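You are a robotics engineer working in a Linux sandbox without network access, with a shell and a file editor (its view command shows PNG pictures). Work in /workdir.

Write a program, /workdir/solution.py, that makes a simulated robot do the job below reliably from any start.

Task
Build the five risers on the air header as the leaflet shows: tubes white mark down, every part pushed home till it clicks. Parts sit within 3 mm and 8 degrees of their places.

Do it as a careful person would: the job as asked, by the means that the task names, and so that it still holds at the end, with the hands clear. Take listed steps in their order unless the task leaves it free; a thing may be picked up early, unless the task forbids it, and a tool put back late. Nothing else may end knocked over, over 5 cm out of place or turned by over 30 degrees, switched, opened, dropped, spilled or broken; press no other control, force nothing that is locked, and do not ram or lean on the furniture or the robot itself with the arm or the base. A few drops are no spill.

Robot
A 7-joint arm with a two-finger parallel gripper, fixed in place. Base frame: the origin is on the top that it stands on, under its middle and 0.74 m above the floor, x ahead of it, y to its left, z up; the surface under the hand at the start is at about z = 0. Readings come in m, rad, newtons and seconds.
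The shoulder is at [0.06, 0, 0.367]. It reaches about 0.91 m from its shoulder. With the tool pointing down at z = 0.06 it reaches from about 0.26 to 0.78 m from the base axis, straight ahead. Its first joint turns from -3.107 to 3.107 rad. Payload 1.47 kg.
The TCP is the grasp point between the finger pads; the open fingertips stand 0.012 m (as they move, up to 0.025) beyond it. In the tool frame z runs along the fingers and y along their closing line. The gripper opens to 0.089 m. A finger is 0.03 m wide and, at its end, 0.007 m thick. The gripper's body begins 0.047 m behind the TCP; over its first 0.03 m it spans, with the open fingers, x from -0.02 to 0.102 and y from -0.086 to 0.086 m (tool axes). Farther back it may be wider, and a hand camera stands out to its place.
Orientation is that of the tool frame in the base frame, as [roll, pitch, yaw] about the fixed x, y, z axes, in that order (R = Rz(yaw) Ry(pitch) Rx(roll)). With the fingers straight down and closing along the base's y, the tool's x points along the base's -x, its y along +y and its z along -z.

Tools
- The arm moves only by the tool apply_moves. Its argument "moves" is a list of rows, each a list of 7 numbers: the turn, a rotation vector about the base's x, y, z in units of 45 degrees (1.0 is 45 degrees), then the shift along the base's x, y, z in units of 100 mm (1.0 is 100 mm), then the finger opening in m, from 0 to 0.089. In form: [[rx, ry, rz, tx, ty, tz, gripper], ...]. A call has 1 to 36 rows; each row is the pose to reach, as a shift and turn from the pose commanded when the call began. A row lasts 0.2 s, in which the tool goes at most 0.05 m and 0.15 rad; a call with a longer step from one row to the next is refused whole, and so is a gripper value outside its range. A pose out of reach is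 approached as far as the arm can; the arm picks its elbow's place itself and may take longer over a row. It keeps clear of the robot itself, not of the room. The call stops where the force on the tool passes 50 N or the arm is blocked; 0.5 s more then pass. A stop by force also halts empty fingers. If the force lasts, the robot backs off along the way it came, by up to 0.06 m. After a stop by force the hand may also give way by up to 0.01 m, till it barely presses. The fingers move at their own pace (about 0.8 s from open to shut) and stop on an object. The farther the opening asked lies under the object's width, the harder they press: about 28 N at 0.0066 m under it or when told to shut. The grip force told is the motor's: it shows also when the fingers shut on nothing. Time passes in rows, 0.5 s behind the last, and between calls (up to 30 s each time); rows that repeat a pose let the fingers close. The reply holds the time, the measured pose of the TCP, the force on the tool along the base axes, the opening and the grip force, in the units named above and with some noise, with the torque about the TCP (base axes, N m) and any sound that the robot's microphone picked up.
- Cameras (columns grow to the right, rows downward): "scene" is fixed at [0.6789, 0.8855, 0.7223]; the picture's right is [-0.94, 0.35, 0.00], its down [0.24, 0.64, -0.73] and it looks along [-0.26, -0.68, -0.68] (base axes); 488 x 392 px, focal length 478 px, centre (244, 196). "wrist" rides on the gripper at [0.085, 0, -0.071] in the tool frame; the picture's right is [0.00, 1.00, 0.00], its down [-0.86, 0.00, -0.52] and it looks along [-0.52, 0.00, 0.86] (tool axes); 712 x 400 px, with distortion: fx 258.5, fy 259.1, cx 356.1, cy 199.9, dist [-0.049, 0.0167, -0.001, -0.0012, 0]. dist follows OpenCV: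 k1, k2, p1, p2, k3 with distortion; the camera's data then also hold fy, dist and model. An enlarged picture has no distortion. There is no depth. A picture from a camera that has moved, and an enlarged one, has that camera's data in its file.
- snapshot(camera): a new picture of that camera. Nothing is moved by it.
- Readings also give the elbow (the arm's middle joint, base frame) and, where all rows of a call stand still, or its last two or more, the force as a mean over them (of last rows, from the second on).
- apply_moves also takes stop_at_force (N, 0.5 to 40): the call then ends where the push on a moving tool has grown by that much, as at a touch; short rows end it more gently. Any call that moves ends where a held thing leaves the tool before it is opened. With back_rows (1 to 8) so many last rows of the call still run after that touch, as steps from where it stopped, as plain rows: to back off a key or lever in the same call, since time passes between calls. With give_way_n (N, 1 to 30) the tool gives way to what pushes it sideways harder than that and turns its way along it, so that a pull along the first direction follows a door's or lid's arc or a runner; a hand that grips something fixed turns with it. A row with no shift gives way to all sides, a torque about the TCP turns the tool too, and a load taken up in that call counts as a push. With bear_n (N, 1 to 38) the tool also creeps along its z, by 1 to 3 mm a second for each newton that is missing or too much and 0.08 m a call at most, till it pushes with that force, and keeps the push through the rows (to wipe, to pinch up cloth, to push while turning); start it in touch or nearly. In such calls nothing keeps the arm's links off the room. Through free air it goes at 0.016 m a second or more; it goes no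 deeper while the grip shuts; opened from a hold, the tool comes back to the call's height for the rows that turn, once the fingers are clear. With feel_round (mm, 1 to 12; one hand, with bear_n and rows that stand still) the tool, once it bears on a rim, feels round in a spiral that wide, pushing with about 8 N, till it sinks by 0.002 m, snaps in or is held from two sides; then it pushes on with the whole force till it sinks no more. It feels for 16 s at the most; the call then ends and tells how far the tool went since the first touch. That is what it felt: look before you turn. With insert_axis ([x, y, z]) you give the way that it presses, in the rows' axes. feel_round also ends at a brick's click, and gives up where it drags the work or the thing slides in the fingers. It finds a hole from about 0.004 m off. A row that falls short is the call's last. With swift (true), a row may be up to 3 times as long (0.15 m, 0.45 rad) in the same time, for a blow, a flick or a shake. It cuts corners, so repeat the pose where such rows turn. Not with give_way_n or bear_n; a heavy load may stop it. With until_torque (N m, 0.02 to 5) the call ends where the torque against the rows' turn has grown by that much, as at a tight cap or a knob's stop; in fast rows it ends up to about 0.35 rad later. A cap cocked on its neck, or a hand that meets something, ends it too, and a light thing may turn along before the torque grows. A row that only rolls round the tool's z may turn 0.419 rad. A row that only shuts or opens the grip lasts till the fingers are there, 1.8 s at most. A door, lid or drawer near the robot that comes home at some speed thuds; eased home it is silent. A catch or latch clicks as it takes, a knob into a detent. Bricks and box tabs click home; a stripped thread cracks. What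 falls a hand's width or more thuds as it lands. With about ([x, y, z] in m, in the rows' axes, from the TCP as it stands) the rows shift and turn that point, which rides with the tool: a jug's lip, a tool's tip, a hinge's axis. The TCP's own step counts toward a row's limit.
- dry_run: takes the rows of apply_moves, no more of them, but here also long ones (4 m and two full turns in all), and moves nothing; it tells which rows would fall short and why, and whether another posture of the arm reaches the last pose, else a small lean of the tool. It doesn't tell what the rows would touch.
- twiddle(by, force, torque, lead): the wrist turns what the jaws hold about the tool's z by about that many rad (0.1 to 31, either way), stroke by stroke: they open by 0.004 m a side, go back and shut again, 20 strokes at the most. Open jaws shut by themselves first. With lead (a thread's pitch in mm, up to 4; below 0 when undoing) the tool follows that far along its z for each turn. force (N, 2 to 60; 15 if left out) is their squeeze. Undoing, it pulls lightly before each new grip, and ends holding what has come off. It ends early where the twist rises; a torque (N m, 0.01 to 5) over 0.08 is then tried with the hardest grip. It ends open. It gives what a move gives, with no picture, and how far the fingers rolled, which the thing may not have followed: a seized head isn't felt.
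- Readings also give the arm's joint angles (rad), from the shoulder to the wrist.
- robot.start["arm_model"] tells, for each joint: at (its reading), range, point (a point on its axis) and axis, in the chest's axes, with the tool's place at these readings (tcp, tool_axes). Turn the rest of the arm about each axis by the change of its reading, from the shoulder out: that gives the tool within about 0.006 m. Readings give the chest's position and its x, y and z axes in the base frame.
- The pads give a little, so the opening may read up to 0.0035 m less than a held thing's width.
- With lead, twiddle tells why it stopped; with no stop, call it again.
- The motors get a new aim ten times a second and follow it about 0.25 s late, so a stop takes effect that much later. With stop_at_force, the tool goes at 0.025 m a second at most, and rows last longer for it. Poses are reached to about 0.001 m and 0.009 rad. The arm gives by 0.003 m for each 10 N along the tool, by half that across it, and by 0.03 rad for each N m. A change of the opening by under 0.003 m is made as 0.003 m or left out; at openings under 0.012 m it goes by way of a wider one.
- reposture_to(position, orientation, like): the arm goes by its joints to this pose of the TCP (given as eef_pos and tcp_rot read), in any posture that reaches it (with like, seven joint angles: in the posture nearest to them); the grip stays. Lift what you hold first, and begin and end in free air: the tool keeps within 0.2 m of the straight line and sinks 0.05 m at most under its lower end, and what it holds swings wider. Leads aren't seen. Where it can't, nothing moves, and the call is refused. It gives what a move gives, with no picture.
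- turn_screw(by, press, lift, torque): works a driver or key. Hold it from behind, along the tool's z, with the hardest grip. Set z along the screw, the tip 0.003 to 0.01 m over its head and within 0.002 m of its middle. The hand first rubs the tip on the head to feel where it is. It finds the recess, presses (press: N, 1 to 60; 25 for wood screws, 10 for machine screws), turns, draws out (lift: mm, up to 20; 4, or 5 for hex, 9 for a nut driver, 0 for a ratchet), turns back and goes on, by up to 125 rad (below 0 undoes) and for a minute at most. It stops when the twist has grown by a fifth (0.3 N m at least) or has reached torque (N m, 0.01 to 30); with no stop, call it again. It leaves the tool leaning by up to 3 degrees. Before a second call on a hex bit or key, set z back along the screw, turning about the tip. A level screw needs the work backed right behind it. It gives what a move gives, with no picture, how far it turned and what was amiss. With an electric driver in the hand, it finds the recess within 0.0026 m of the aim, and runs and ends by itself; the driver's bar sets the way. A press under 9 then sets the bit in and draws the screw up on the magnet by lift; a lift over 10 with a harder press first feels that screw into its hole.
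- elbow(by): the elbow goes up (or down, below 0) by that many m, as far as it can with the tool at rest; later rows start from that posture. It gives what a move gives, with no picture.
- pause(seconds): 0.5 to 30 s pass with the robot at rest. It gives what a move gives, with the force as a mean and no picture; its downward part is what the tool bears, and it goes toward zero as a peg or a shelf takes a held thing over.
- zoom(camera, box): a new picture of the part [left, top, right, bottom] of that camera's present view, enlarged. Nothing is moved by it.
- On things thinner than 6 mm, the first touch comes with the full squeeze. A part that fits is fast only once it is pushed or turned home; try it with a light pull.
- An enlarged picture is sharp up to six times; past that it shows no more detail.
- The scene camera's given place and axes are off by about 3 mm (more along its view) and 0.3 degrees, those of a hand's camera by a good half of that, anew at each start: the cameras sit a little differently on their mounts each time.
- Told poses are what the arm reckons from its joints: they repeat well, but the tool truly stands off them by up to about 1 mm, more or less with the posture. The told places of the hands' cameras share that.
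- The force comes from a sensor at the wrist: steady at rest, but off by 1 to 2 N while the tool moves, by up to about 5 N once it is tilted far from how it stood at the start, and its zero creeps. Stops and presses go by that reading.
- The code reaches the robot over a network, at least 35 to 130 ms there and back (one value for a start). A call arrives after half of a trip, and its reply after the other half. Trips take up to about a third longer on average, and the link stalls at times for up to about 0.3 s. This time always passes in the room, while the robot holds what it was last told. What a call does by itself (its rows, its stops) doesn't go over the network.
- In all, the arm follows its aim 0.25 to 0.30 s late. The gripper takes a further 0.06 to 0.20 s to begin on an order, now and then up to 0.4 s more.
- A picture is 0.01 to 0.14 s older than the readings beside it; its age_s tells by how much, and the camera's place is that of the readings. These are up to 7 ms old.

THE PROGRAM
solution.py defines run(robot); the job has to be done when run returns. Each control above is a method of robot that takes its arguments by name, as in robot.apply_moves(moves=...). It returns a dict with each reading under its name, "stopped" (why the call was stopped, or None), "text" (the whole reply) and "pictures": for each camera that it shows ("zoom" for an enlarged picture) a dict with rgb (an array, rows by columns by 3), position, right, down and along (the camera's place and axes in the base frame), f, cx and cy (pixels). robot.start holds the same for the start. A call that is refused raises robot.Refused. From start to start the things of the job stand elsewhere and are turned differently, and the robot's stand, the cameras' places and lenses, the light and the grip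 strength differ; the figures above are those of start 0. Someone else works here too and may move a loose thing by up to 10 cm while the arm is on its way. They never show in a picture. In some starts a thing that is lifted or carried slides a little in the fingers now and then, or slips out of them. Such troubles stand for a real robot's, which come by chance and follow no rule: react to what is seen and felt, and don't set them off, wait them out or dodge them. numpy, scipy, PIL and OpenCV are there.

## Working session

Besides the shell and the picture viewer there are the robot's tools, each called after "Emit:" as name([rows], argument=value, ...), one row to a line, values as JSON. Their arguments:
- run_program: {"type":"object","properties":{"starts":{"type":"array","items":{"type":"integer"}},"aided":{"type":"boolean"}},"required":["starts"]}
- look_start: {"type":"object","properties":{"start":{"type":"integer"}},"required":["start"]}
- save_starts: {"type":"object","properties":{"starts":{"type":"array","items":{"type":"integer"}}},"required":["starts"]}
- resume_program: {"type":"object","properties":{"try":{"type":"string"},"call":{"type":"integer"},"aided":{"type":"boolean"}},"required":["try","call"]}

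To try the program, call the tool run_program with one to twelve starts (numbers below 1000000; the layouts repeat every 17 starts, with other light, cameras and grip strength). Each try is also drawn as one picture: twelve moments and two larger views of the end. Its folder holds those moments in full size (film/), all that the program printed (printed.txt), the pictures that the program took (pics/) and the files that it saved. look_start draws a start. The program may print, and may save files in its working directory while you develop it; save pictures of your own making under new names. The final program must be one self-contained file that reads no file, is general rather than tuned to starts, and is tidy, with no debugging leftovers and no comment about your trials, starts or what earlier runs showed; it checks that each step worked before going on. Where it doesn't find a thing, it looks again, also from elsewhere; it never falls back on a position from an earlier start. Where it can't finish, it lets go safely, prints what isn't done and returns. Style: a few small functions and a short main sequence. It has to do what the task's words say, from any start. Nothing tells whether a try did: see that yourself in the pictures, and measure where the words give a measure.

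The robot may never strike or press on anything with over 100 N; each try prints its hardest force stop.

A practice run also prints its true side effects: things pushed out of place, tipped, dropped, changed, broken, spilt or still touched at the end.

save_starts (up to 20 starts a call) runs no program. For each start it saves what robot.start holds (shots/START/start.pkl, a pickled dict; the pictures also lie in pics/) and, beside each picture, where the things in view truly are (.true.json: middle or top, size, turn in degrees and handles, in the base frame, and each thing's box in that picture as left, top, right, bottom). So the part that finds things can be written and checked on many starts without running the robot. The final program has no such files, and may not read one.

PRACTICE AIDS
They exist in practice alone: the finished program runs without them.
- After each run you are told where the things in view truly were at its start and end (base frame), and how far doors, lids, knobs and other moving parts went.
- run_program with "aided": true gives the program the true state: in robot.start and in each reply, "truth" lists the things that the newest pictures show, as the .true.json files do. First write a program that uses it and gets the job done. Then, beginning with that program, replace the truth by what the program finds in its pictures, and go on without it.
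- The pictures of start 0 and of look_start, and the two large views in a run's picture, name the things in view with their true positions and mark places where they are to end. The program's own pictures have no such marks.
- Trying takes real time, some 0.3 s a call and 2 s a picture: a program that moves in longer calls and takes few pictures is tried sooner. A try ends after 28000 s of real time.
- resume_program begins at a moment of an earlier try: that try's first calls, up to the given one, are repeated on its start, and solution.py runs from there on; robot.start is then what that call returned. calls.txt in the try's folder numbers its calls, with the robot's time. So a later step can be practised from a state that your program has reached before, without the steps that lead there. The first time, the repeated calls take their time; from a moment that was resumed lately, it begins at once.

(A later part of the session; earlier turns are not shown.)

Emit:
run_program(starts=[34,18,19,39,25,43,29,31,33,38,74,81])

```text
start 34: the program ran to its end; ended at 1376 s after 904 calls; force stops 0; side effects: none; picture: runs/047_start34/film.png
truly, at the start (base frame, m): short blue tube middle [0.688, 0.46, 0.031], turned -135.0 degrees; green-banded check valve middle [0.327, -0.12, 0.01], turned -107.0 degrees; short blue tube middle [0.66, 0.432, 0.031], turned -135.0 degrees; push-in gauge middle [0.517, 0.035, 0.022], turned 122.0 degrees; long blue tube middle [0.752, 0.397, 0.044], turned -135.0 degrees; red-handled valve middle [0.208, 0.069, 0.012], turned 88.0 degrees; short blue tube middle [0.631, 0.404, 0.031], turned -135.0 degrees; push-in coupler middle [0.393, -0.063, 0.01], turned 157.0 degrees; yellow dust plug middle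 [0.602, 0.171, 0.01], turned 108.0 degrees; long blue tube middle [0.723, 0.368, 0.044], turned -135.0 degrees; black end cap middle [0.433, 0.269, 0.01], turned -111.0 degrees; long blue tube middle [0.695, 0.34, 0.044], turned -135.0 degrees; red-handled valve middle [0.254, 0.114, 0.01], turned 11.0 degrees; short blue tube middle [0.72, 0.429, 0.031], turned -135.0 degrees; push-in coupler middle [0.265, -0.065, 0.02], turned 131.0 degrees; yellow dust plug middle [0.312, -0.177, 0.01], turned 116.0 degrees
truly, at the end (base frame, m): short blue tube middle [0.544, 0.276, 0.164], turned -152.0 degrees; green-banded check valve middle [0.594, 0.325, 0.097], turned 61.0 degrees; short blue tube middle [0.594, 0.325, 0.132], turned -136.0 degrees; push-in gauge middle [0.594, 0.325, 0.164], turned -65.0 degrees; long blue tube middle [0.544, 0.276, 0.075], turned -172.0 degrees; red-handled valve middle [0.54, 0.28, 0.126], turned -135.0 degrees; short blue tube middle [0.594, 0.325, 0.062], turned -152.0 degrees; push-in coupler middle [0.445, 0.177, 0.204], turned 0.0 degrees; yellow dust plug middle [0.445, 0.177, 0.236], turned 180.0 degrees; long blue tube middle [0.495, 0.226, 0.075], turned -129.0 degrees; black end cap middle [0.495, 0.226, 0.111], turned 44.0 degrees; long blue tube middle [0.445, 0.177, 0.075], turned 73.0 degrees; red-handled valve middle [0.441, 0.181, 0.126], turned -136.0 degrees; short blue tube middle [0.445, 0.177, 0.164], turned 72.0 degrees; push-in coupler middle [0.544, 0.276, 0.204], turned 57.0 degrees; yellow dust plug middle [0.544, 0.276, 0.236], turned -18.0 degrees

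start 18: the program ran to its end; ended at 1606 s after 1078 calls; force stops 0; side effects: none; picture: runs/047_start18/film.png
truly, at the start (base frame, m): short blue tube middle [0.812, -0.161, 0.031], turned -180.0 degrees; green-banded check valve middle [0.438, -0.108, 0.01], turned 16.0 degrees; short blue tube middle [0.772, -0.161, 0.031], turned -180.0 degrees; push-in gauge middle [0.285, -0.226, 0.032], turned -156.0 degrees; long blue tube middle [0.812, -0.251, 0.044], turned -180.0 degrees; red-handled valve middle [0.526, -0.273, 0.012], turned -35.0 degrees; short blue tube middle [0.732, -0.161, 0.031], turned -180.0 degrees; push-in coupler middle [0.395, -0.11, 0.01], turned 151.0 degrees; yellow dust plug middle [0.203, -0.242, 0.02], turned 20.0 degrees; long blue tube middle [0.772, -0.251, 0.044], turned -180.0 degrees; black end cap middle [0.144, -0.121, 0.01], turned 82.0 degrees; long blue tube middle [0.732, -0.251, 0.044], turned -180.0 degrees; red-handled valve middle [0.401, -0.352, 0.01], turned 28.0 degrees; short blue tube middle [0.812, -0.206, 0.031], turned -180.0 degrees; push-in coupler middle [0.281, -0.088, 0.01], turned 94.0 degrees; yellow dust plug middle [0.342, -0.339, 0.01], turned 91.0 degrees
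truly, at the end (base frame, m): short blue tube middle [0.44, -0.19, 0.164], turned 14.0 degrees; green-banded check valve middle [0.65, -0.19, 0.097], turned 12.0 degrees; short blue tube middle [0.37, -0.19, 0.132], turned 11.0 degrees; push-in gauge middle [0.65, -0.19, 0.164], turned 100.0 degrees; long blue tube middle [0.44, -0.19, 0.075], turned -49.0 degrees; red-handled valve middle [0.58, -0.183, 0.126], turned 180.0 degrees; short blue tube middle [0.37, -0.19, 0.062], turned 13.0 degrees; push-in coupler middle [0.58, -0.19, 0.204], turned 31.0 degrees; yellow dust plug middle [0.44, -0.19, 0.236], turned 49.0 degrees; long blue tube middle [0.51, -0.19, 0.075], turned -172.0 degrees; black end cap middle [0.51, -0.19, 0.111], turned 109.0 degrees; long blue tube middle [0.58, -0.19, 0.075], turned -175.0 degrees; red-handled valve middle [0.44, -0.183, 0.126], turned -179.0 degrees; short blue tube middle [0.58, -0.19, 0.164], turned 162.0 degrees; push-in coupler middle [0.44, -0.19, 0.204], turned 92.0 degrees; yellow dust plug middle [0.58, -0.19, 0.236], turned 72.0 degrees
setback: the part slipped out of the fingers
setback: the part slipped out of the fingers
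setback: the part slipped out of the fingers
setback: the part slipped out of the fingers

start 19: the program ran to its end; ended at 1501 s after 990 calls; force stops 0; side effects: none; picture: runs/047_start19/film.png
truly, at the start (base frame, m): short blue tube middle [0.617, 0.39, 0.031], turned -135.0 degrees; green-banded check valve middle [0.4, 0.19, 0.01], turned 115.0 degrees; short blue tube middle [0.589, 0.361, 0.031], turned -135.0 degrees; push-in gauge middle [0.202, -0.168, 0.032], turned 162.0 degrees; long blue tube middle [0.681, 0.326, 0.044], turned -135.0 degrees; red-handled valve middle [0.569, 0.14, 0.012], turned 97.0 degrees; short blue tube middle [0.561, 0.333, 0.031], turned -135.0 degrees; push-in coupler middle [0.291, -0.231, 0.01], turned -39.0 degrees; yellow dust plug middle [0.184, -0.083, 0.02], turned -68.0 degrees; long blue tube middle [0.653, 0.298, 0.044], turned -135.0 degrees; black end cap middle [0.438, 0.116, 0.01], turned 77.0 degrees; long blue tube middle [0.624, 0.269, 0.044], turned -135.0 degrees; red-handled valve middle [0.289, -0.147, 0.013], turned -128.0 degrees; short blue tube middle [0.649, 0.358, 0.031], turned -135.0 degrees; push-in coupler middle [0.28, 0.172, 0.01], turned 37.0 degrees; yellow dust plug middle [0.493, 0.066, 0.01], turned 4.0 degrees
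truly, at the end (base frame, m): short blue tube middle [0.375, 0.106, 0.164], turned 74.0 degrees; green-banded check valve middle [0.523, 0.255, 0.097], turned 60.0 degrees; short blue tube middle [0.325, 0.057, 0.132], turned 45.0 degrees; push-in gauge middle [0.523, 0.254, 0.164], turned -18.0 degrees; long blue tube middle [0.375, 0.106, 0.075], turned 3.0 degrees; red-handled valve middle [0.469, 0.21, 0.126], turned -134.0 degrees; short blue tube middle [0.325, 0.057, 0.062], turned 72.0 degrees; push-in coupler middle [0.375, 0.106, 0.204], turned -119.0 degrees; yellow dust plug middle [0.375, 0.106, 0.236], turned -92.0 degrees; long blue tube middle [0.424, 0.156, 0.075], turned 103.0 degrees; black end cap middle [0.424, 0.156, 0.111], turned 31.0 degrees; long blue tube middle [0.474, 0.205, 0.075], turned 12.0 degrees; red-handled valve middle [0.37, 0.111, 0.126], turned -135.0 degrees; short blue tube middle [0.474, 0.205, 0.164], turned 89.0 degrees; push-in coupler middle [0.474, 0.205, 0.204], turned -165.0 degrees; yellow dust plug middle [0.474, 0.205, 0.236], turned 30.0 degrees
setback: the part slipped out of the fingers
setback: the gauge has to be taken another way

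start 39: the program ran to its end; ended at 1377 s after 936 calls; force stops 0; side effects: none; picture: runs/047_start39/film.png
truly, at the start (base frame, m): short blue tube middle [0.617, 0.39, 0.031], turned -135.0 degrees; green-banded check valve middle [0.281, 0.106, 0.01], turned -178.0 degrees; short blue tube middle [0.589, 0.361, 0.031], turned -135.0 degrees; push-in gauge middle [0.177, 0.094, 0.022], turned 24.0 degrees; long blue tube middle [0.681, 0.326, 0.044], turned -135.0 degrees; red-handled valve middle [0.397, 0.266, 0.012], turned 65.0 degrees; short blue tube middle [0.561, 0.333, 0.031], turned -135.0 degrees; push-in coupler middle [0.191, -0.254, 0.01], turned 91.0 degrees; yellow dust plug middle [0.189, 0.16, 0.01], turned 62.0 degrees; long blue tube middle [0.653, 0.298, 0.044], turned -135.0 degrees; black end cap middle [0.343, 0.153, 0.01], turned 34.0 degrees; long blue tube middle [0.624, 0.269, 0.044], turned -135.0 degrees; red-handled valve middle [0.296, -0.158, 0.012], turned 80.0 degrees; short blue tube middle [0.649, 0.358, 0.031], turned -135.0 degrees; push-in coupler middle [0.484, 0.052, 0.01], turned 16.0 degrees; yellow dust plug middle [0.245, -0.066, 0.02], turned 42.0 degrees
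truly, at the end (base frame, m): short blue tube middle [0.375, 0.106, 0.164], turned 74.0 degrees; green-banded check valve middle [0.523, 0.255, 0.097], turned -164.0 degrees; short blue tube middle [0.325, 0.057, 0.132], turned 46.0 degrees; push-in gauge middle [0.523, 0.254, 0.164], turned 168.0 degrees; long blue tube middle [0.375, 0.106, 0.075], turned -18.0 degrees; red-handled valve middle [0.469, 0.21, 0.126], turned -135.0 degrees; push-in coupler middle [0.375, 0.106, 0.204], turned -119.0 degrees; yellow dust plug middle [0.474, 0.205, 0.236], turned 63.0 degrees; long blue tube middle [0.424, 0.156, 0.075], turned 105.0 degrees; black end cap middle [0.424, 0.156, 0.111], turned 31.0 degrees; long blue tube middle [0.474, 0.205, 0.075], turned 13.0 degrees; red-handled valve middle [0.37, 0.111, 0.126], turned -136.0 degrees; short blue tube middle [0.474, 0.205, 0.164], turned 90.0 degrees; push-in coupler middle [0.474, 0.205, 0.204], turned -164.0 degrees; yellow dust plug middle [0.375, 0.106, 0.236], turned 38.0 degrees; short blue tube middle [0.523, 0.254, 0.132], turned -105.0 degrees
setback: the gauge is not where it was thought to be

start 25: the program ran to its end; ended at 1279 s after 862 calls; force stops 0; side effects: none; picture: runs/047_start25/film.png
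truly, at the start (base frame, m): short blue tube middle [0.812, -0.161, 0.031], turned -180.0 degrees; green-banded check valve middle [0.384, -0.067, 0.01], turned 19.0 degrees; short blue tube middle [0.772, -0.161, 0.031], turned -180.0 degrees; push-in gauge middle [0.283, -0.369, 0.022], turned -95.0 degrees; long blue tube middle [0.812, -0.251, 0.044], turned -180.0 degrees; red-handled valve middle [0.434, -0.127, 0.01], turned 154.0 degrees; short blue tube middle [0.732, -0.161, 0.031], turned -180.0 degrees; push-in coupler middle [0.297, -0.079, 0.01], turned 18.0 degrees; yellow dust plug middle [0.366, -0.396, 0.01], turned 79.0 degrees; long blue tube middle [0.772, -0.251, 0.044], turned -180.0 degrees; black end cap middle [0.447, -0.069, 0.01], turned 133.0 degrees; long blue tube middle [0.732, -0.251, 0.044], turned -180.0 degrees; red-handled valve middle [0.11, -0.355, 0.012], turned -177.0 degrees; short blue tube middle [0.812, -0.206, 0.031], turned -180.0 degrees; push-in coupler middle [0.171, -0.074, 0.01], turned 167.0 degrees; yellow dust plug middle [0.304, 0.011, 0.01], turned 50.0 degrees
truly, at the end (base frame, m): short blue tube middle [0.58, -0.19, 0.164], turned 167.0 degrees; green-banded check valve middle [0.65, -0.19, 0.097], turned 15.0 degrees; short blue tube middle [0.65, -0.19, 0.132], turned 170.0 degrees; push-in gauge middle [0.65, -0.19, 0.164], turned 65.0 degrees; long blue tube middle [0.58, -0.19, 0.075], turned 169.0 degrees; red-handled valve middle [0.44, -0.183, 0.126], turned -180.0 degrees; short blue tube middle [0.65, -0.19, 0.062], turned -179.0 degrees; push-in coupler middle [0.44, -0.19, 0.204], turned -177.0 degrees; yellow dust plug middle [0.44, -0.19, 0.236], turned 19.0 degrees; long blue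 tube middle [0.51, -0.19, 0.075], turned 176.0 degrees; black end cap middle [0.51, -0.19, 0.111], turned -1.0 degrees; long blue tube middle [0.44, -0.19, 0.075], turned -58.0 degrees; red-handled valve middle [0.58, -0.183, 0.126], turned -180.0 degrees; short blue tube middle [0.44, -0.19, 0.164], turned 29.0 degrees; push-in coupler middle [0.58, -0.19, 0.204], turned 30.0 degrees; yellow dust plug middle [0.58, -0.19, 0.236], turned -166.0 degrees

start 43: the program ran to its end; ended at 1867 s after 1256 calls; force stops 0; side effects: none; picture: runs/047_start43/film.png
truly, at the start (base frame, m): short blue tube middle [0.688, 0.46, 0.031], turned -135.0 degrees; green-banded check valve middle [0.297, 0.201, 0.01], turned 67.0 degrees; short blue tube middle [0.66, 0.432, 0.031], turned -135.0 degrees; push-in gauge middle [0.477, 0.057, 0.022], turned 107.0 degrees; long blue tube middle [0.752, 0.397, 0.044], turned -135.0 degrees; red-handled valve middle [0.376, 0.286, 0.01], turned 102.0 degrees; short blue tube middle [0.631, 0.404, 0.031], turned -135.0 degrees; push-in coupler middle [0.59, 0.219, 0.01], turned -30.0 degrees; yellow dust plug middle [0.272, 0.049, 0.02], turned 104.0 degrees; long blue tube middle [0.723, 0.368, 0.044], turned -135.0 degrees; black end cap middle [0.34, 0.023, 0.02], turned -109.0 degrees; long blue tube middle [0.695, 0.34, 0.044], turned -135.0 degrees; red-handled valve middle [0.35, -0.117, 0.012], turned 76.0 degrees; short blue tube middle [0.72, 0.429, 0.031], turned -135.0 degrees; push-in coupler middle [0.175, 0.075, 0.01], turned -169.0 degrees; yellow dust plug middle [0.172, 0.216, 0.01], turned 49.0 degrees
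truly, at the end (base frame, m): short blue tube middle [0.544, 0.276, 0.164], turned -150.0 degrees; green-banded check valve middle [0.594, 0.325, 0.097], turned 60.0 degrees; short blue tube middle [0.594, 0.325, 0.132], turned -160.0 degrees; push-in gauge middle [0.594, 0.325, 0.164], turned -80.0 degrees; long blue tube middle [0.544, 0.276, 0.075], turned -155.0 degrees; red-handled valve middle [0.441, 0.181, 0.126], turned -136.0 degrees; push-in coupler middle [0.445, 0.177, 0.204], turned -126.0 degrees; yellow dust plug middle [0.445, 0.177, 0.236], turned 90.0 degrees; long blue tube middle [0.495, 0.226, 0.075], turned -139.0 degrees; black end cap middle [0.495, 0.226, 0.111], turned 43.0 degrees; long blue tube middle [0.445, 0.177, 0.075], turned 75.0 degrees; red-handled valve middle [0.54, 0.28, 0.126], turned -135.0 degrees; short blue tube middle [0.445, 0.177, 0.164], turned 68.0 degrees; push-in coupler middle [0.544, 0.276, 0.204], turned 74.0 degrees; yellow dust plug middle [0.544, 0.276, 0.236], turned 154.0 degrees; short blue tube middle [0.396, 0.127, 0.132], turned 74.0 degrees
setback: the silencer could not be gripped
setback: the part slipped out of the fingers
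setback: the white valve is not where it was thought to be

start 29: the program ran to its end; ended at 1374 s after 909 calls; force stops 0; side effects: none; picture: runs/047_start29/film.png
truly, at the start (base frame, m): short blue tube middle [0.688, 0.46, 0.031], turned -135.0 degrees; green-banded check valve middle [0.27, 0.164, 0.01], turned -139.0 degrees; short blue tube middle [0.66, 0.432, 0.031], turned -135.0 degrees; push-in gauge middle [0.382, -0.111, 0.022], turned 76.0 degrees; long blue tube middle [0.752, 0.397, 0.044], turned -135.0 degrees; red-handled valve middle [0.442, 0.317, 0.01], turned 105.0 degrees; short blue tube middle [0.631, 0.404, 0.031], turned -135.0 degrees; push-in coupler middle [0.243, 0.008, 0.02], turned -109.0 degrees; yellow dust plug middle [0.352, -0.214, 0.01], turned -157.0 degrees; long blue tube middle [0.723, 0.368, 0.044], turned -135.0 degrees; black end cap middle [0.153, 0.005, 0.01], turned -134.0 degrees; long blue tube middle [0.695, 0.34, 0.044], turned -135.0 degrees; red-handled valve middle [0.421, 0.091, 0.011], turned -169.0 degrees; short blue tube middle [0.72, 0.429, 0.031], turned -135.0 degrees; push-in coupler middle [0.313, -0.175, 0.01], turned 56.0 degrees; yellow dust plug middle [0.59, -0.068, 0.01], turned -24.0 degrees
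truly, at the end (base frame, m): short blue tube middle [0.544, 0.276, 0.164], turned -147.0 degrees; green-banded check valve middle [0.594, 0.325, 0.097], turned 75.0 degrees; short blue tube middle [0.594, 0.325, 0.132], turned -137.0 degrees; push-in gauge middle [0.594, 0.325, 0.164], turned -85.0 degrees; long blue tube middle [0.544, 0.276, 0.075], turned -115.0 degrees; red-handled valve middle [0.54, 0.28, 0.126], turned -133.0 degrees; short blue tube middle [0.594, 0.325, 0.062], turned -130.0 degrees; push-in coupler middle [0.445, 0.177, 0.204], turned 15.0 degrees; yellow dust plug middle [0.544, 0.276, 0.236], turned 93.0 degrees; long blue tube middle [0.495, 0.226, 0.075], turned -133.0 degrees; black end cap middle [0.495, 0.226, 0.111], turned 4.0 degrees; long blue tube middle [0.445, 0.177, 0.075], turned 79.0 degrees; red-handled valve middle [0.441, 0.181, 0.126], turned -136.0 degrees; short blue tube middle [0.445, 0.177, 0.164], turned 75.0 degrees; push-in coupler middle [0.544, 0.276, 0.204], turned 61.0 degrees; yellow dust plug middle [0.445, 0.177, 0.236], turned 134.0 degrees

start 31: the program ran to its end; ended at 1460 s after 951 calls; force stops 0; side effects: none; picture: runs/047_start31/film.png
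truly, at the start (base frame, m): short blue tube middle [0.812, -0.161, 0.031], turned -180.0 degrees; green-banded check valve middle [0.125, -0.211, 0.02], turned 161.0 degrees; short blue tube middle [0.772, -0.161, 0.031], turned -180.0 degrees; push-in gauge middle [0.228, -0.402, 0.022], turned 133.0 degrees; long blue tube middle [0.812, -0.251, 0.044], turned -180.0 degrees; red-handled valve middle [0.3, -0.11, 0.012], turned 38.0 degrees; short blue tube middle [0.732, -0.161, 0.031], turned -180.0 degrees; push-in coupler middle [0.444, -0.117, 0.01], turned -85.0 degrees; yellow dust plug middle [0.35, -0.101, 0.01], turned -87.0 degrees; long blue tube middle [0.772, -0.251, 0.044], turned -180.0 degrees; black end cap middle [0.254, -0.25, 0.02], turned -59.0 degrees; long blue tube middle [0.732, -0.251, 0.044], turned -180.0 degrees; red-handled valve middle [0.093, -0.314, 0.01], turned 71.0 degrees; short blue tube middle [0.812, -0.206, 0.031], turned -180.0 degrees; push-in coupler middle [0.436, -0.236, 0.012], turned 55.0 degrees; yellow dust plug middle [0.525, -0.106, 0.01], turned 137.0 degrees
truly, at the end (base frame, m): short blue tube middle [0.58, -0.19, 0.164], turned 164.0 degrees; green-banded check valve middle [0.65, -0.19, 0.097], turned 20.0 degrees; short blue tube middle [0.65, -0.19, 0.132], turned 162.0 degrees; push-in gauge middle [0.65, -0.19, 0.164], turned 56.0 degrees; long blue tube middle [0.58, -0.19, 0.075], turned 166.0 degrees; red-handled valve middle [0.44, -0.183, 0.126], turned 179.0 degrees; short blue tube middle [0.65, -0.19, 0.062], turned 176.0 degrees; push-in coupler middle [0.58, -0.19, 0.204], turned 34.0 degrees; yellow dust plug middle [0.58, -0.19, 0.236], turned 26.0 degrees; long blue tube middle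 [0.51, -0.19, 0.075], turned -179.0 degrees; black end cap middle [0.51, -0.19, 0.111], turned 24.0 degrees; long blue tube middle [0.44, -0.19, 0.075], turned 14.0 degrees; red-handled valve middle [0.58, -0.183, 0.126], turned -180.0 degrees; short blue tube middle [0.44, -0.19, 0.164], turned -62.0 degrees; push-in coupler middle [0.44, -0.19, 0.204], turned -64.0 degrees; yellow dust plug middle [0.44, -0.19, 0.236], turned 46.0 degrees
setback: the part slipped out of the fingers

start 33: the program ran to its end; ended at 1318 s after 876 calls; force stops 0; side effects: none; picture: runs/047_start33/film.png
truly, at the start (base frame, m): short blue tube middle [0.688, 0.46, 0.031], turned -135.0 degrees; green-banded check valve middle [0.499, 0.071, 0.01], turned -106.0 degrees; short blue tube middle [0.66, 0.432, 0.031], turned -135.0 degrees; push-in gauge middle [0.32, 0.01, 0.032], turned -167.0 degrees; long blue tube middle [0.752, 0.397, 0.044], turned -135.0 degrees; red-handled valve middle [0.187, 0.039, 0.01], turned 37.0 degrees; short blue tube middle [0.631, 0.404, 0.031], turned -135.0 degrees; push-in coupler middle [0.591, 0.18, 0.01], turned 73.0 degrees; yellow dust plug middle [0.361, 0.322, 0.01], turned 52.0 degrees; long blue tube middle [0.723, 0.368, 0.044], turned -135.0 degrees; black end cap middle [0.448, -0.045, 0.01], turned 120.0 degrees; long blue tube middle [0.695, 0.34, 0.044], turned -135.0 degrees; red-handled valve middle [0.274, -0.059, 0.021], turned -36.0 degrees; short blue tube middle [0.72, 0.429, 0.031], turned -135.0 degrees; push-in coupler middle [0.473, 0.018, 0.01], turned -68.0 degrees; yellow dust plug middle [0.391, 0.258, 0.01], turned -104.0 degrees
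truly, at the end (base frame, m): short blue tube middle [0.544, 0.276, 0.164], turned -141.0 degrees; green-banded check valve middle [0.594, 0.325, 0.097], turned 81.0 degrees; short blue tube middle [0.594, 0.325, 0.132], turned -131.0 degrees; push-in gauge middle [0.594, 0.325, 0.164], turned 23.0 degrees; long blue tube middle [0.544, 0.276, 0.075], turned -147.0 degrees; red-handled valve middle [0.54, 0.281, 0.126], turned -138.0 degrees; push-in coupler middle [0.445, 0.177, 0.204], turned 0.0 degrees; yellow dust plug middle [0.544, 0.276, 0.236], turned 31.0 degrees; long blue tube middle [0.495, 0.226, 0.075], turned -133.0 degrees; black end cap middle [0.495, 0.226, 0.111], turned 57.0 degrees; long blue tube middle [0.445, 0.177, 0.075], turned 76.0 degrees; red-handled valve middle [0.441, 0.181, 0.126], turned -136.0 degrees; short blue tube middle [0.445, 0.177, 0.164], turned 81.0 degrees; push-in coupler middle [0.544, 0.276, 0.204], turned 90.0 degrees; yellow dust plug middle [0.445, 0.177, 0.236], turned -134.0 degrees; short blue tube middle [0.396, 0.127, 0.132], turned 65.0 degrees
setback: the silencer is not where it was thought to be

start 38: the program ran to its end; ended at 1966 s after 1283 calls; force stops 0; side effects: none; picture: runs/047_start38/film.png
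truly, at the start (base frame, m): short blue tube middle [0.138, -0.289, 0.031], turned 0.0 degrees; green-banded check valve middle [0.561, -0.112, 0.01], turned -155.0 degrees; short blue tube middle [0.178, -0.289, 0.031], turned 0.0 degrees; push-in gauge middle [0.519, -0.207, 0.018], turned 21.0 degrees; long blue tube middle [0.138, -0.199, 0.044], turned 0.0 degrees; red-handled valve middle [0.322, -0.097, 0.012], turned 122.0 degrees; short blue tube middle [0.218, -0.289, 0.031], turned 0.0 degrees; push-in coupler middle [0.648, -0.133, 0.01], turned -79.0 degrees; yellow dust plug middle [0.776, -0.401, 0.01], turned 9.0 degrees; long blue tube middle [0.178, -0.199, 0.044], turned 0.0 degrees; black end cap middle [0.688, -0.238, 0.02], turned 93.0 degrees; long blue tube middle [0.218, -0.199, 0.044], turned 0.0 degrees; red-handled valve middle [0.848, -0.243, 0.012], turned -7.0 degrees; short blue tube middle [0.138, -0.244, 0.031], turned 0.0 degrees; push-in coupler middle [0.492, -0.158, 0.01], turned 148.0 degrees; yellow dust plug middle [0.477, -0.426, 0.01], turned 149.0 degrees
truly, at the end (base frame, m): short blue tube middle [0.51, -0.26, 0.164], turned -111.0 degrees; green-banded check valve middle [0.3, -0.26, 0.097], turned -86.0 degrees; short blue tube middle [0.58, -0.26, 0.132], turned -139.0 degrees; push-in gauge middle [0.3, -0.26, 0.164], turned 78.0 degrees; long blue tube middle [0.51, -0.26, 0.075], turned 70.0 degrees; red-handled valve middle [0.37, -0.267, 0.126], turned 0.0 degrees; short blue tube middle [0.58, -0.26, 0.062], turned -123.0 degrees; push-in coupler middle [0.51, -0.26, 0.204], turned 15.0 degrees; yellow dust plug middle [0.51, -0.26, 0.236], turned 138.0 degrees; long blue tube middle [0.44, -0.26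, 0.075], turned 38.0 degrees; black end cap middle [0.44, -0.26, 0.111], turned 150.0 degrees; long blue tube middle [0.37, -0.26, 0.075], turned 25.0 degrees; red-handled valve middle [0.51, -0.267, 0.126], turned 2.0 degrees; short blue tube middle [0.37, -0.26, 0.164], turned 14.0 degrees; push-in coupler middle [0.37, -0.26, 0.204], turned -59.0 degrees; yellow dust plug middle [0.37, -0.26, 0.236], turned -155.0 degrees
setback: the part slipped out of the fingers
setback: the part slipped out of the fingers
setback: the part slipped out of the fingers
setback: the white valve does not click
setback: the white valve has to be taken another way

start 74: the program ran to its end; ended at 1564 s after 1001 calls; force stops 0; side effects: none; picture: runs/047_start74/film.png
truly, at the start (base frame, m): short blue tube middle [-0.001, -0.267, 0.031], turned -45.0 degrees; green-banded check valve middle [0.179, -0.497, 0.01], turned 113.0 degrees; short blue tube middle [0.028, -0.295, 0.031], turned -45.0 degrees; push-in gauge middle [0.12, -0.595, 0.022], turned 122.0 degrees; long blue tube middle [0.063, -0.203, 0.044], turned -45.0 degrees; red-handled valve middle [0.139, -0.446, 0.01], turned 84.0 degrees; short blue tube middle [0.056, -0.323, 0.031], turned -45.0 degrees; push-in coupler middle [0.382, -0.758, 0.01], turned 14.0 degrees; yellow dust plug middle [0.381, -0.695, 0.009], turned 141.0 degrees; long blue tube middle [0.091, -0.231, 0.044], turned -45.0 degrees; black end cap middle [0.346, -0.704, 0.01], turned 80.0 degrees; long blue tube middle [0.12, -0.26, 0.044], turned -45.0 degrees; red-handled valve middle [0.38, -0.466, 0.012], turned 131.0 degrees; short blue tube middle [0.031, -0.235, 0.031], turned -45.0 degrees;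 push-in coupler middle [0.426, -0.502, 0.01], turned -130.0 degrees; yellow dust plug middle [0.518, -0.446, 0.01], turned -72.0 degrees
truly, at the end (base frame, m): short blue tube middle [0.283, -0.509, 0.164], turned 120.0 degrees; green-banded check valve middle [0.134, -0.361, 0.097], turned -3.0 degrees; short blue tube middle [0.332, -0.559, 0.132], turned 135.0 degrees; push-in gauge middle [0.134, -0.361, 0.164], turned -17.0 degrees; long blue tube middle [0.283, -0.509, 0.075], turned 120.0 degrees; red-handled valve middle [0.179, -0.415, 0.126], turned -47.0 degrees; short blue tube middle [0.332, -0.559, 0.062], turned 165.0 degrees; push-in coupler middle [0.184, -0.41, 0.204], turned -91.0 degrees; yellow dust plug middle [0.184, -0.41, 0.236], turned -6.0 degrees; long blue tube middle [0.233, -0.46, 0.075], turned -162.0 degrees; black end cap middle [0.233, -0.46, 0.111], turned 106.0 degrees; long blue tube middle [0.184, -0.41, 0.075], turned -25.0 degrees; red-handled valve middle [0.278, -0.514, 0.126], turned -45.0 degrees; short blue tube middle [0.184, -0.41, 0.164], turned -47.0 degrees; push-in coupler middle [0.283, -0.509, 0.204], turned 94.0 degrees; yellow dust plug middle [0.283, -0.509, 0.236], turned -156.0 degrees
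setback: the green valve is not where it was thought to be
setback: the gauge is not where it was thought to be

start 81: the program ran to its end; ended at 1719 s after 1129 calls; force stops 0; side effects: none; picture: runs/047_start81/film.png
truly, at the start (base frame, m): short blue tube middle [0.688, 0.46, 0.031], turned -135.0 degrees; green-banded check valve middle [0.569, 0.142, 0.01], turned 76.0 degrees; short blue tube middle [0.66, 0.432, 0.031], turned -135.0 degrees; push-in gauge middle [0.406, 0.264, 0.022], turned 17.0 degrees; long blue tube middle [0.752, 0.397, 0.044], turned -135.0 degrees; red-handled valve middle [0.194, -0.038, 0.015], turned -61.0 degrees; short blue tube middle [0.631, 0.404, 0.031], turned -135.0 degrees; push-in coupler middle [0.489, 0.057, 0.01], turned 89.0 degrees; yellow dust plug middle [0.255, 0.097, 0.01], turned -153.0 degrees; long blue tube middle [0.723, 0.368, 0.044], turned -135.0 degrees; black end cap middle [0.195, 0.038, 0.01], turned 149.0 degrees; long blue tube middle [0.695, 0.34, 0.044], turned -135.0 degrees; red-handled valve middle [0.236, -0.094, 0.01], turned -137.0 degrees; short blue tube middle [0.72, 0.429, 0.031], turned -135.0 degrees; push-in coupler middle [0.412, 0.092, 0.01], turned 109.0 degrees; yellow dust plug middle [0.578, 0.214, 0.01], turned -59.0 degrees
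truly, at the end (base frame, m): short blue tube middle [0.445, 0.177, 0.164], turned 56.0 degrees; green-banded check valve middle [0.594, 0.325, 0.097], turned 62.0 degrees; short blue tube middle [0.396, 0.127, 0.132], turned 56.0 degrees; push-in gauge middle [0.594, 0.325, 0.164], turned 138.0 degrees; long blue tube middle [0.445, 0.177, 0.075], turned -5.0 degrees; red-handled valve middle [0.54, 0.281, 0.126], turned -137.0 degrees; short blue tube middle [0.396, 0.127, 0.062], turned -5.0 degrees; push-in coupler middle [0.445, 0.177, 0.204], turned -78.0 degrees; yellow dust plug middle [0.445, 0.177, 0.236], turned -55.0 degrees; long blue tube middle [0.495, 0.226, 0.075], turned -125.0 degrees; black end cap middle [0.495, 0.226, 0.111], turned 56.0 degrees; long blue tube middle [0.544, 0.276, 0.075], turned -138.0 degrees; red-handled valve middle [0.441, 0.181, 0.126], turned -134.0 degrees; short blue tube middle [0.544, 0.276, 0.164], turned -149.0 degrees; push-in coupler middle [0.544, 0.276, 0.204], turned 111.0 degrees; yellow dust plug middle [0.544, 0.276, 0.236], turned -119.0 degrees
setback: the arm would not take the way planned
setback: the coupler could not be gripped
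```

```bash
cd /workdir; python tmp/sum.py 047 | grep -v "look v\|sight v\| search \[\|   found " | cut -c1-190
```

```text
##### runs/047_start18
 214  79   move aside ['silencer']
 525 322 == P5 white valve
 525 322   move aside ['white valve']
 545 338     carry t=482 [ 317.2 -370.4  102.5] F [-1.6, -1.5, 1.7] T [0.11, -0.31, -0.13] o 0.0 ['stopped: the held thing left the tool; the commanded pose is now the measured one']
 545 338 SETBACK in add_part the part slipped out of the fingers
 636 414 == P3 end cap
 637 414   move aside ['end cap']
 740 491 == P2 red valve
 752 504     fetch t=723 [ 518.  -294.9   66.2] F [-0.5, 0.0, 0.2] T [0.02, -0.07, 0.02] o 0.0 ['stopped in row 8: the held thing left the tool; the commanded pose is now the measured one']
 752 504 SETBACK in add_part the part slipped out of the fingers
 876 582 == P4 red valve
 888 592     fetch t=868 [ 399.  -360.   109.3] F [0.0, -0.6, 1.3] T [-0.02, -0.08, -0.04] o 0.0 ['stopped in row 17: the held thing left the tool; the commanded pose is now the measured one
 888 592 SETBACK in add_part the part slipped out of the fingers
1246 921 == P4 coupler
1263 938     carry t=1408 [402.4 -51.3 141.3] F [-0.8, -1.1, 2.0] T [-0.09, -0.27, -0.16] o 0.0 ['stopped: the held thing left the tool; the commanded pose is now the measured one']
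1263 938 SETBACK in add_part the part slipped out of the fingers
1280 966 == P4 coupler
1383 1074 END [0, 0, 0, 0, 0] sim 1600
felt 1 tracefail 0 peaks 14 34
##### runs/047_start19
 188  71   move aside ['green valve']
 568 373 == P3 end cap
 593 392     carry t=572 [426.8 137.3 152.8] F [1.0, 0.7, -0.4] T [-0.09, 0.0, -0.16] o 0.0 ['stopped: the held thing left the tool; the commanded pose is now the measured one']
 593 392 SETBACK in add_part the part slipped out of the fingers
 654 451 == P3 end cap
 655 451   move aside ['end cap']
 722 498 == P3 end cap
 766 517   in FELT [-2.8  2.7 -1.9] F [8.3, -7.7, 7.9]
 783 532 == P2 red valve
 971 696 == P1 gauge
 979 704 SETBACK in add_part the gauge has to be taken another way
1251 957 == P4 dust plug
1282 988 END [0, 0, 0, 0, 0] sim 1497
felt 2 tracefail 0 peaks 9 29
##### runs/047_start25
 247 114 == P1 short tube
 277 130   in FELT [-2.1  0.8 -3. ] F [1.2, 0.0, 0.8]
 383 224 == P5 white valve
 597 419 == P2 red valve
 942 709 == P2 coupler
 943 709   move aside ['coupler']
1081 828 == P2 dust plug
1113 861 END [0, 0, 0, 0, 0] sim 1277
felt 4 tracefail 0 peaks 14 33
##### runs/047_start29
 443 246 == P5 white valve
 553 344 == P3 end cap
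 553 344   move aside ['end cap']
1169 873 == P2 dust plug
1206 907 END [0, 0, 0, 0, 0] sim 1371
felt 2 tracefail 0 peaks 12 32
##### runs/047_start31
 231  77   move aside ['coupler']
 561 336 == P1 green valve
 562 336   move aside ['green valve']
 684 419 == P3 end cap
 928 629 == P1 gauge
 936 638     fetch t=978 [ 233.9 -403.4   88. ] F [-1.1, -0.1, -0.1] T [0.01, -0.15, -0.03] o 0.0177 ['stopped in row 10: the held thing left the tool; the commanded pose is now the measured
 936 638 SETBACK in add_part the part slipped out of the fingers
1111 802 == P4 coupler
1230 917 == P2 dust plug
1264 950 END [0, 0, 0, 0, 0] sim 1458
felt 3 tracefail 0 peaks 15 32
##### runs/047_start33
 585 379 == P4 red valve
 916 653 == P5 silencer
 923 661 SETBACK in add_part the silencer is not where it was thought to be
 947 690 == P5 silencer
1110 841 == P2 dust plug
1139 872 END [0, 0, 0, 0, 0] sim 1312
felt 3 tracefail 0 peaks 16 31
##### runs/047_start34
 551 330 == P3 end cap
 598 372 == P4 red valve
 667 433 == P2 red valve
 945 661 == P5 silencer
 945 661   move aside ['silencer']
1170 863 == P2 dust plug
1206 896 END [0, 0, 0, 0, 0] sim 1372
felt 2 tracefail 1 peaks 15 34
##### runs/047_start38
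 402 209 == P4 long tube
 417 220     carry t=307 [ 239.8 -253.9  116.1] F [-0.3, -0.2, -0.1] T [0.02, -0.04, -0.02] o 0.0 ['stopped: the held thing left the tool; the commanded pose is now the measured one']
 417 220 SETBACK in add_part the part slipped out of the fingers
 449 247 == P4 long tube
 450 247   move aside ['long tube']
 560 328 == P1 green valve
 570 336     fetch t=479 [554.5 -95.6  84. ] F [-0.8, -0.3, 0.0] T [0.03, -0.13, 0.03] o 0.0 ['stopped in row 11: the held thing left the tool; the commanded pose is now the measured one']
 570 336 SETBACK in add_part the part slipped out of the fingers
 603 362 == P1 green valve
 604 362   move aside ['green valve']
 729 441 == P5 white valve
 730 441   move aside ['white valve']
 809 485 == P5 white valve
 831 498     carry t=729 [ 452.9 -371.5   93. ] F [-1.3, -1.0, -0.5] T [0.14, -0.16, -0.07] o 0.0 ['stopped: the held thing left the tool; the commanded pose is now the measured one']
 831 498 SETBACK in add_part the part slipped out of the fingers
 872 525 == P5 white valve
 938 576   pressed from z 146.8 peak 41 NO CLICK
 939 577 SETBACK in add_part the white valve does not click
 939 577 == P5 white valve
 939 577   move aside ['white valve']
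1008 624 == P5 white valve
1017 629 SETBACK in add_part the white valve has to be taken another way
1113 719 == P4 red valve
1113 719   move aside ['red valve']
1181 764 == P4 red valve
1396 971 == P2 short tube
1610 1194   move aside ['dust plug']
1683 1282 END [0, 0, 0, 0, 0] sim 1963
felt 2 tracefail 0 peaks 14 41
##### runs/047_start39
 348 170 == P3 long tube
 579 382 == P2 red valve
 704 484 == P1 short tube
 736 514 == P5 short tube
 780 552 == P1 gauge
 782 552   move aside ['gauge']
 799 558 SETBACK in add_part the gauge is not where it was thought to be
 838 586 == P1 gauge
 841 586   move aside ['gauge']
1006 710 == P4 short tube
1208 902 == P4 dust plug
1238 934 END [0, 0, 0, 0, 0] sim 1373
felt 1 tracefail 0 peaks 13 33
##### runs/047_start43
 397 203   move aside ['silencer']
 452 241   move aside ['silencer']
 545 315   move aside ['coupler', 'gauge']
 605 356   move aside ['gauge']
 866 559 == P5 white valve
 874 566     fetch t=749 [441.8 -47.7  64.2] F [0.2, -0.3, 0.2] T [0.05, 0.03, -0.02] o 0.0 ['stopped in row 7: the held thing left the tool; the commanded pose is now the measured one']
 874 566 SETBACK in add_part the part slipped out of the fingers
 900 591 == P5 white valve
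 907 596 SETBACK in add_part the white valve is not where it was thought to be
 947 622 == P5 white valve
1052 717 == P3 end cap
1108 743   in FELT [ 3.5 -2.2 -1.4] F [-7.8, 7.4, 7.9]
1123 758 == P4 red valve
1382 995 == P2 short tube
1492 1104   move aside ['coupler']
1637 1255 END [0, 0, 0, 0, 0] sim 1864
felt 5 tracefail 0 peaks 15 33
##### runs/047_start74
 225  80   move aside ['coupler', 'dust plug']
 318 121   move aside ['dust plug']
 605 332 == P1 green valve
 611 337 SETBACK in add_part the green valve is not where it was thought to be
 710 395 == P5 white valve
 768 440 == P3 end cap
 768 440   move aside ['end cap']
 843 486 == P3 end cap
 953 573 == P4 red valve
1074 692 == P1 gauge
1084 703 SETBACK in add_part the gauge is not where it was thought to be
1177 794 == P4 short tube
1213 814   in FELT [ 0.7  2.1 -1.6] F [0.1, -0.8, 10.2]
1377 970 == P4 dust plug
1406 1000 END [0, 0, 0, 0, 0] sim 1561
felt 4 tracefail 0 peaks 11 31
##### runs/047_start81
 252  79   move aside ['white valve', 'coupler']
 345 126   move aside ['coupler']
 809 475 == P2 red valve
 812 475   move aside ['red valve', 'red valve']
 821 481 SETBACK in add_part the arm would not take the way planned
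 821 481 == P2 red valve
 823 481   move aside ['red valve', 'red valve']
 907 530 == P2 red valve
 957 574 == P4 red valve
 958 574   move aside ['red valve']
1336 912 == P4 coupler
1344 922 SETBACK in add_part the coupler could not be gripped
1407 991 == P2 dust plug
1441 1027   move aside ['dust plug']
1516 1109 END [0, 0, 0, 0, 0] sim 1715
felt 4 tracefail 3 peaks 12 34
```

```bash
cd /workdir; awk '$2>=441 && $2<=660' runs/047_start38/log.txt | grep -v "     take_hold\|     let_go\|     insert" | cut -c1-170; echo; awk '$2>=475 && $2<=500' runs/047_start81/log.txt | cut -c1-220;  grep -c leant runs/047*/log.txt
```

```text
 729 441 == P5 white valve
 730 441   move aside ['white valve']
 732 441   go for white valve at [ 748.6 -129.8   10. ] b-105 sk0 t15 r-0 cost 3.7 jaws [20.8 30.8]
 738 447   look v118 resting white valve [-0.8 -0.5 -0.1][-4.9 -0.7  0.3] share 0.60
 740 449   held, opening 0.0208
 752 456     lay_down t=662 [ 362.  -421.9   32.5] F [-0.3, -0.3, -0.2] T [0.05, -0.05, 0.02] o 0.0208 
 755 458 search ['white valve']
 804 485   detect v119-v130 ['white valve'] 17 s
 804 485   found white valve [ 342 -411   10] t90
 809 485 == P5 white valve
 810 485   go for white valve at [ 342.5 -410.6   10. ] b75 sk0 t15 r0 cost 5.2 jaws [20.8 30.8]
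 821 492   look v131 resting white valve [-0.9  0.9  0.3][-17.2  10.1   1. ] share 0.59
 824 494   held, opening 0.0208
 831 498     carry t=729 [ 452.9 -371.5   93. ] F [-1.3, -1.0, -0.5] T [0.14, -0.16, -0.07] o 0.0 ['stopped: the held thing left the tool; the commanded pose is now the m
 831 498 SETBACK in add_part the part slipped out of the fingers
 831 498 search ['white valve']
 868 525   detect v132-v143 ['white valve'] 5 s
 868 525   found white valve [ 555 -350   10] t90
 872 525 == P5 white valve
 873 525   go for white valve at [ 555.1 -350.     9.9] b-75 sk0 t15 r-0 cost 5.8 jaws [20.8 30.8]
 878 529   look v144 resting white valve [-0.   0.1  0.2][-0.2 -0.2 -0.3] share 0.65
 880 531   held, opening 0.0208
 893 540   look v145 held white valve [-1.  -0.2  1.3][24.2 -2.8 -5.9] share 0.63
 894 541   look v146 fast short tube [-0.8  0.8 -0. ][ 0. -0.  0.] share 0.68
 898 543   in direct [-0.1 -0.  -0.2] F [-1.1, -0.6, -0.7]
 902 546   look v147 seated white valve [-1.2  0.4 -1.1][ 0.  -0.4 15.7] share 0.58
 902 546   twist 88
 902 546   go for white valve at [ 580.5 -258.7   97. ] b0 sk0 t0 r-0 cost 0.5 jaws [20.8 30.8]
 911 558   look v148 seated white valve [ 0.5 -0.9 -0.1][-0.3  0.2  1.2] share 0.58
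 914 560   held, opening 0.0208
 920 564   look v149 seated white valve [ 0.3 -0.3 -0.2][ 0.1 -0.2  2. ] share 0.55
 920 564   twisted to -2.0
 925 569     press t=833 [ 581.9 -259.1  146.8] F [-0.5, -0.5, 0.3] T [0.07, -0.1, 0.0] o 0.0 ["stopped in row 27: the force on the tool changed by as much as was asked; 
 927 570     bear_down t=835 [ 581.2 -258.4  146.8] F [1.47, -1.45, 9.41] T [-0.01, -0.16, 0.02] o 0.0 
 928 571     bear_down t=837 [ 581.4 -258.6  146.7] F [1.14, -1.48, 18.31] T [-0.04, -0.18, 0.03] o 0.0 
 930 572     bear_down t=838 [ 581.6 -258.6  146.6] F [1.35, -1.47, 25.84] T [-0.06, -0.18, 0.08] o 0.0 
 932 573     bear_down t=840 [ 581.9 -259.1  146.5] F [0.86, -1.01, 32.13] T [-0.02, -0.19, 0.02] o 0.0 
 933 574     bear_down t=841 [ 581.2 -258.2  146.3] F [1.6, -2.25, 35.9] T [-0.09, -0.25, 0.02] o 0.0 
 935 575     bear_down t=843 [ 582.  -259.   146.3] F [0.74, -1.49, 41.23] T [-0.04, -0.22, 0.01] o 0.0 
 938 576     bear_down t=845 [ 581.6 -258.7  146.8] F [-0.3, -0.6, 0.2] T [0.07, -0.09, 0.01] o 0.0 
 938 576   pressed from z 146.8 peak 41 NO CLICK
 939 577 SETBACK in add_part the white valve does not click
 939 577 == P5 white valve
 939 577   move aside ['white valve']
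 944 577   go for white valve at [ 581.7 -259.1   96. ] b-135 sk0 t45 r0 cost 3.7 jaws [20.8 30.8]
 949 583   look v150 resting white valve [-0.5 -0.3  1. ][0.1 0.4 8.3] share 0.60
 951 585   held, opening 0.0208
 966 595     lay_down t=881 [ 317.7 -425.6   44.1] F [-0.4, -0.5, 0.1] T [0.08, -0.14, 0.0] o 0.0208 ["stopped in row 25: the force on the tool changed by as much as was 
 968 597 search ['white valve']
 991 624   sight v162 known resting red valve [ 857.3 -241.6   10. ] share 0.11
1004 624   detect v151-v162 ['white valve'] 11 s
1004 624   found white valve [ 346 -419   10] t90
1008 624 == P5 white valve
1009 624   go for white valve at [ 346.2 -419.3   10. ] b60 sk0 t30 r0 cost 3.8 jaws [20.8 30.8]
1017 629   look v163 resting white valve [-1.5  0.1  0.5][23.4  8.5  0.3] share 0.62
1017 629 SETBACK in add_part the white valve has to be taken another way
1017 629 == P3 end cap
1018 629   go for end cap at [ 690.8 -236.    20. ] b-90 sk0 t0 r-0 cost 5.9 jaws [20.8 30.8]
1022 637   look v164 resting end cap [-1.2 -0.4 -0.2][-0.   0.1  1.4] share 0.82
1024 639   held, opening 0.0208
1036 648   look v165 held end cap [-0.9 -0.2  0.5][-0.   0.4 -0. ] share 0.56
1037 649   look v166 fast long tube [-0.9  2.   0. ][ 0. -0.  0.] share 0.67
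1040 651   in direct [0.4 0.4 0.1] F [-1.0, -1.5, -0.5]
1042 654   look v167 seated end cap [-1.5  1.5  0.3][-0.  -0.1  0. ] share 0.57

 809 475 == P2 red valve
 812 475   move aside ['red valve', 'red valve']
 814 475   go for red valve at [187.6 -38.2  15.2] b97 sk67 t12 r-8 cost 11.9 jaws [56. 67.]
 820 481   TRACE FAILED at [-1.501  0.878  1.436  2.744  1.454 -0.661 -2.044] goal [-1.585  1.211  1.431  2.876  1.759 -1.159 -2.265] 3 None
 820 481   TRACE FAILED at [-1.501  0.878  1.436  2.744  1.454 -0.661 -2.044] goal [-1.585  1.211  1.431  2.876  1.759 -1.159 -2.265] 2 None
 821 481   TRACE FAILED at [-1.501  0.878  1.436  2.744  1.454 -0.661 -2.044] goal [-1.585  1.211  1.431  2.876  1.759 -1.159 -2.265] 2 None
 821 481   TRACE FAILED at [-1.501  0.878  1.436  2.744  1.454 -0.661 -2.044] goal [-1.585  1.211  1.431  2.876  1.759 -1.159 -2.265] 2 None
 821 481 SETBACK in add_part the arm would not take the way planned
 821 481 == P2 red valve
 823 481   move aside ['red valve', 'red valve']
 829 481   go for red valve at [187.6 -38.2  15.2] b89 sk83 t14 r-13 cost 12.5 jaws [56. 63.]
 837 491   look v104 resting red valve [-0.5  1.2  0.1][ 0.2 -0.2 -0. ] share 0.59
 839 492     take_hold t=774 [198.4 -39.3  32.3] F [0.3, -0.7, 0.1] T [0.1, 0.01, 0.02] o 0.0632 
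 840 493     take_hold t=776 [198.2 -39.1  32.5] F [0.16, -1.17, 0.34] T [0.09, 0.03, 0.02] o 0.0571 
 840 493   held, opening 0.0571
runs/047_start18/log.txt:0
runs/047_start19/log.txt:0
runs/047_start25/log.txt:0
runs/047_start29/log.txt:0
runs/047_start31/log.txt:0
runs/047_start33/log.txt:0
runs/047_start34/log.txt:0
runs/047_start38/log.txt:0
runs/047_start39/log.txt:0
runs/047_start43/log.txt:0
runs/047_start74/log.txt:0
runs/047_start81/log.txt:0
```

```bash
cd /workdir; awk '$2>=70 && $2<=400' runs/047_start43/log.txt | cut -c1-200 | head -70; cat runs/047*/log.txt | grep "^.\{9\}    " | grep -o "\['.*" | sed 's/-\?[0-9.]\+/N/g' | sort | uniq -c | sort -rn | cut -c1-250 | head -40
```

```text
 215  79   detect v022-v041 ['green valve', 'gauge', 'red valve'] 128 s
 215  79   found red valve [377 279  10] t90; green valve [297 201  10] t90; silencer [473 154  10] t95; gauge [477  57  22] t0; white valve [442 -48  10] t90; coupler [176  76  11] t90; coupler [590 
 215  79 search ['dust plug']
 261 105   detect v042-v053 ['dust plug'] 0 s
 291 131   detect v054-v065 ['dust plug'] 0 s
 335 156   detect v066-v077 ['dust plug'] 1 s
 366 179   detect v078-v089 ['dust plug'] 2 s
 395 203   detect v090-v101 ['dust plug'] 2 s
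 395 203   found dust plug [173 216  10] t6
 397 203   move aside ['silencer']
 400 203   go for silencer at [473.  153.9  10. ] b-88 sk-72 t7 r6 cost 7.1 jaws [52. 63.]
 408 211   look v102 resting silencer [-0.3 -0.3 -0.1][-0.2  0.2  0.4] share 0.44
 410 212     take_hold t=222 [481.3 147.2  44.4] F [0.8, -1.9, 0.4] T [0.03, 0.04, -0.01] o 0.0629 ["stopped in row 11: the force on the tool changed by as much as was asked; the commanded pose now li
 410 213     take_hold t=223 [481.5 147.3  44.9] F [0.57, -1.57, 0.62] T [0.07, 0.03, -0.01] o 0.0629 
 411 214     take_hold t=226 [475.9 142.8 103.7] F [0.0, -0.6, -0.2] T [0.09, 0.0, 0.01] o 0.0629 
 411 214 search ['silencer']
 451 241   detect v103-v114 ['silencer'] 6 s
 451 241   found silencer [473 154  10] t95
 452 241   move aside ['silencer']
 454 241   go for silencer at [473.  153.6  10.1] b-90 sk-72 t5 r4 cost 6.8 jaws [52. 63.]
 463 249   look v115 resting silencer [ 0.2  0.1 -0.1][-0.2  0.2  0.2] share 0.46
 464 250     take_hold t=273 [481.9 147.7  28.7] F [0.9, -1.4, 0.4] T [0.04, 0.04, -0.02] o 0.0629 
 465 251     take_hold t=275 [481.8 148.   28.8] F [0.4, -0.66, 0.7] T [0.07, 0.06, 0.01] o 0.0533 
 465 251   held, opening 0.0533
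 475 255     lay_down t=289 [578.7  54.6  30.6] F [0.2, -0.2, 0.0] T [0.03, 0.04, 0.01] o 0.0533 
 477 257 search ['silencer']
 494 276   sight v123 known resting coupler [176.1  76.3  10.6] share 0.11
 506 287   sight v124 known resting gauge [477.3  57.2  22.2] share 0.02
 517 287   detect v116-v127 ['gauge', 'silencer'] 9 s
 517 287   found silencer [571  62  10] t95
 544 315   detect v128-v139 ['gauge'] 1 s
 544 315   found gauge [534  98  22] t180
 545 315   move aside ['coupler', 'gauge']
 548 315   go for coupler at [590.2 217.6  10.5] b75 sk0 t15 r0 cost 2.1 jaws [19.4 29.4]
 555 322   look v140 resting coupler [ 0.2  0.5 -0.4][ 0.6 -0.3  0.1] share 0.41
 556 323     take_hold t=375 [581.9 202.5  30.7] F [0.2, -0.5, 0.4] T [0.05, 0.04, 0.02] o 0.0291 
 557 324     take_hold t=377 [581.7 202.5  30.6] F [0.04, -0.38, 0.35] T [0.05, 0.02, 0.02] o 0.0195 
 557 324   held, opening 0.0195
 570 328     lay_down t=391 [432.2 356.9  32.7] F [0.4, -0.3, -0.2] T [0.02, 0.07, 0.01] o 0.0195 
 572 330 search ['coupler']
 602 356   detect v141-v152 ['coupler'] 6 s
 602 356   found coupler [432 374  10] t90
 605 356   move aside ['gauge']
 609 356   go for gauge at [534.1  98.4  22.2] b-135 sk0 t45 r-0 cost 6.0 jaws [20.8 30.8]
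 615 361   look v153 resting gauge [ 0.1 -0.1 -0.1][0.3 0.  0. ] share 0.52
 616 362     take_hold t=435 [532.7  76.6  47.3] F [0.8, -0.6, 1.0] T [-0.03, 0.1, 0.1] o 0.0307 
 617 363     take_hold t=436 [532.6  76.4  48.4] F [0.84, -1.05, 2.48] T [-0.02, 0.03, 0.04] o 0.0201 
 617 363   held, opening 0.0201
 635 372     lay_down t=453 [529.5  23.7  36.6] F [-0.6, 0.3, -0.8] T [0.0, -0.02, 0.08] o 0.0201 
 638 374 search ['gauge']
 675 398   detect v154-v165 ['gauge'] 13 s
 675 398   found gauge [532 -16  21] t89
 677 398 == P5 short tube
 680 398   go for short tube at [663.1 371.1  31.1] b30 sk0 t30 r0 cost 2.1 jaws [12.7 22.7]
    238 ['heard: snap']
     16 ['the tool went since the first touch: [N, N, N]', 'stopped in row N: it sank and bears again, or is held from two sides; the commanded pose is now the measured one']
     15 ['the tool went since the first touch: [N, N, N]']
      5 ['stopped: the held thing left the tool; the commanded pose is now the measured one']
      5 ['stopped in row N: the held thing left the tool; the commanded pose is now the measured one']
      2 ['the tool went since the first touch: [N, N, N]', 'heard: snap', 'stopped in row N: it sank and bears again, or is held from two sides; the commanded pose is now the measured one']
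```

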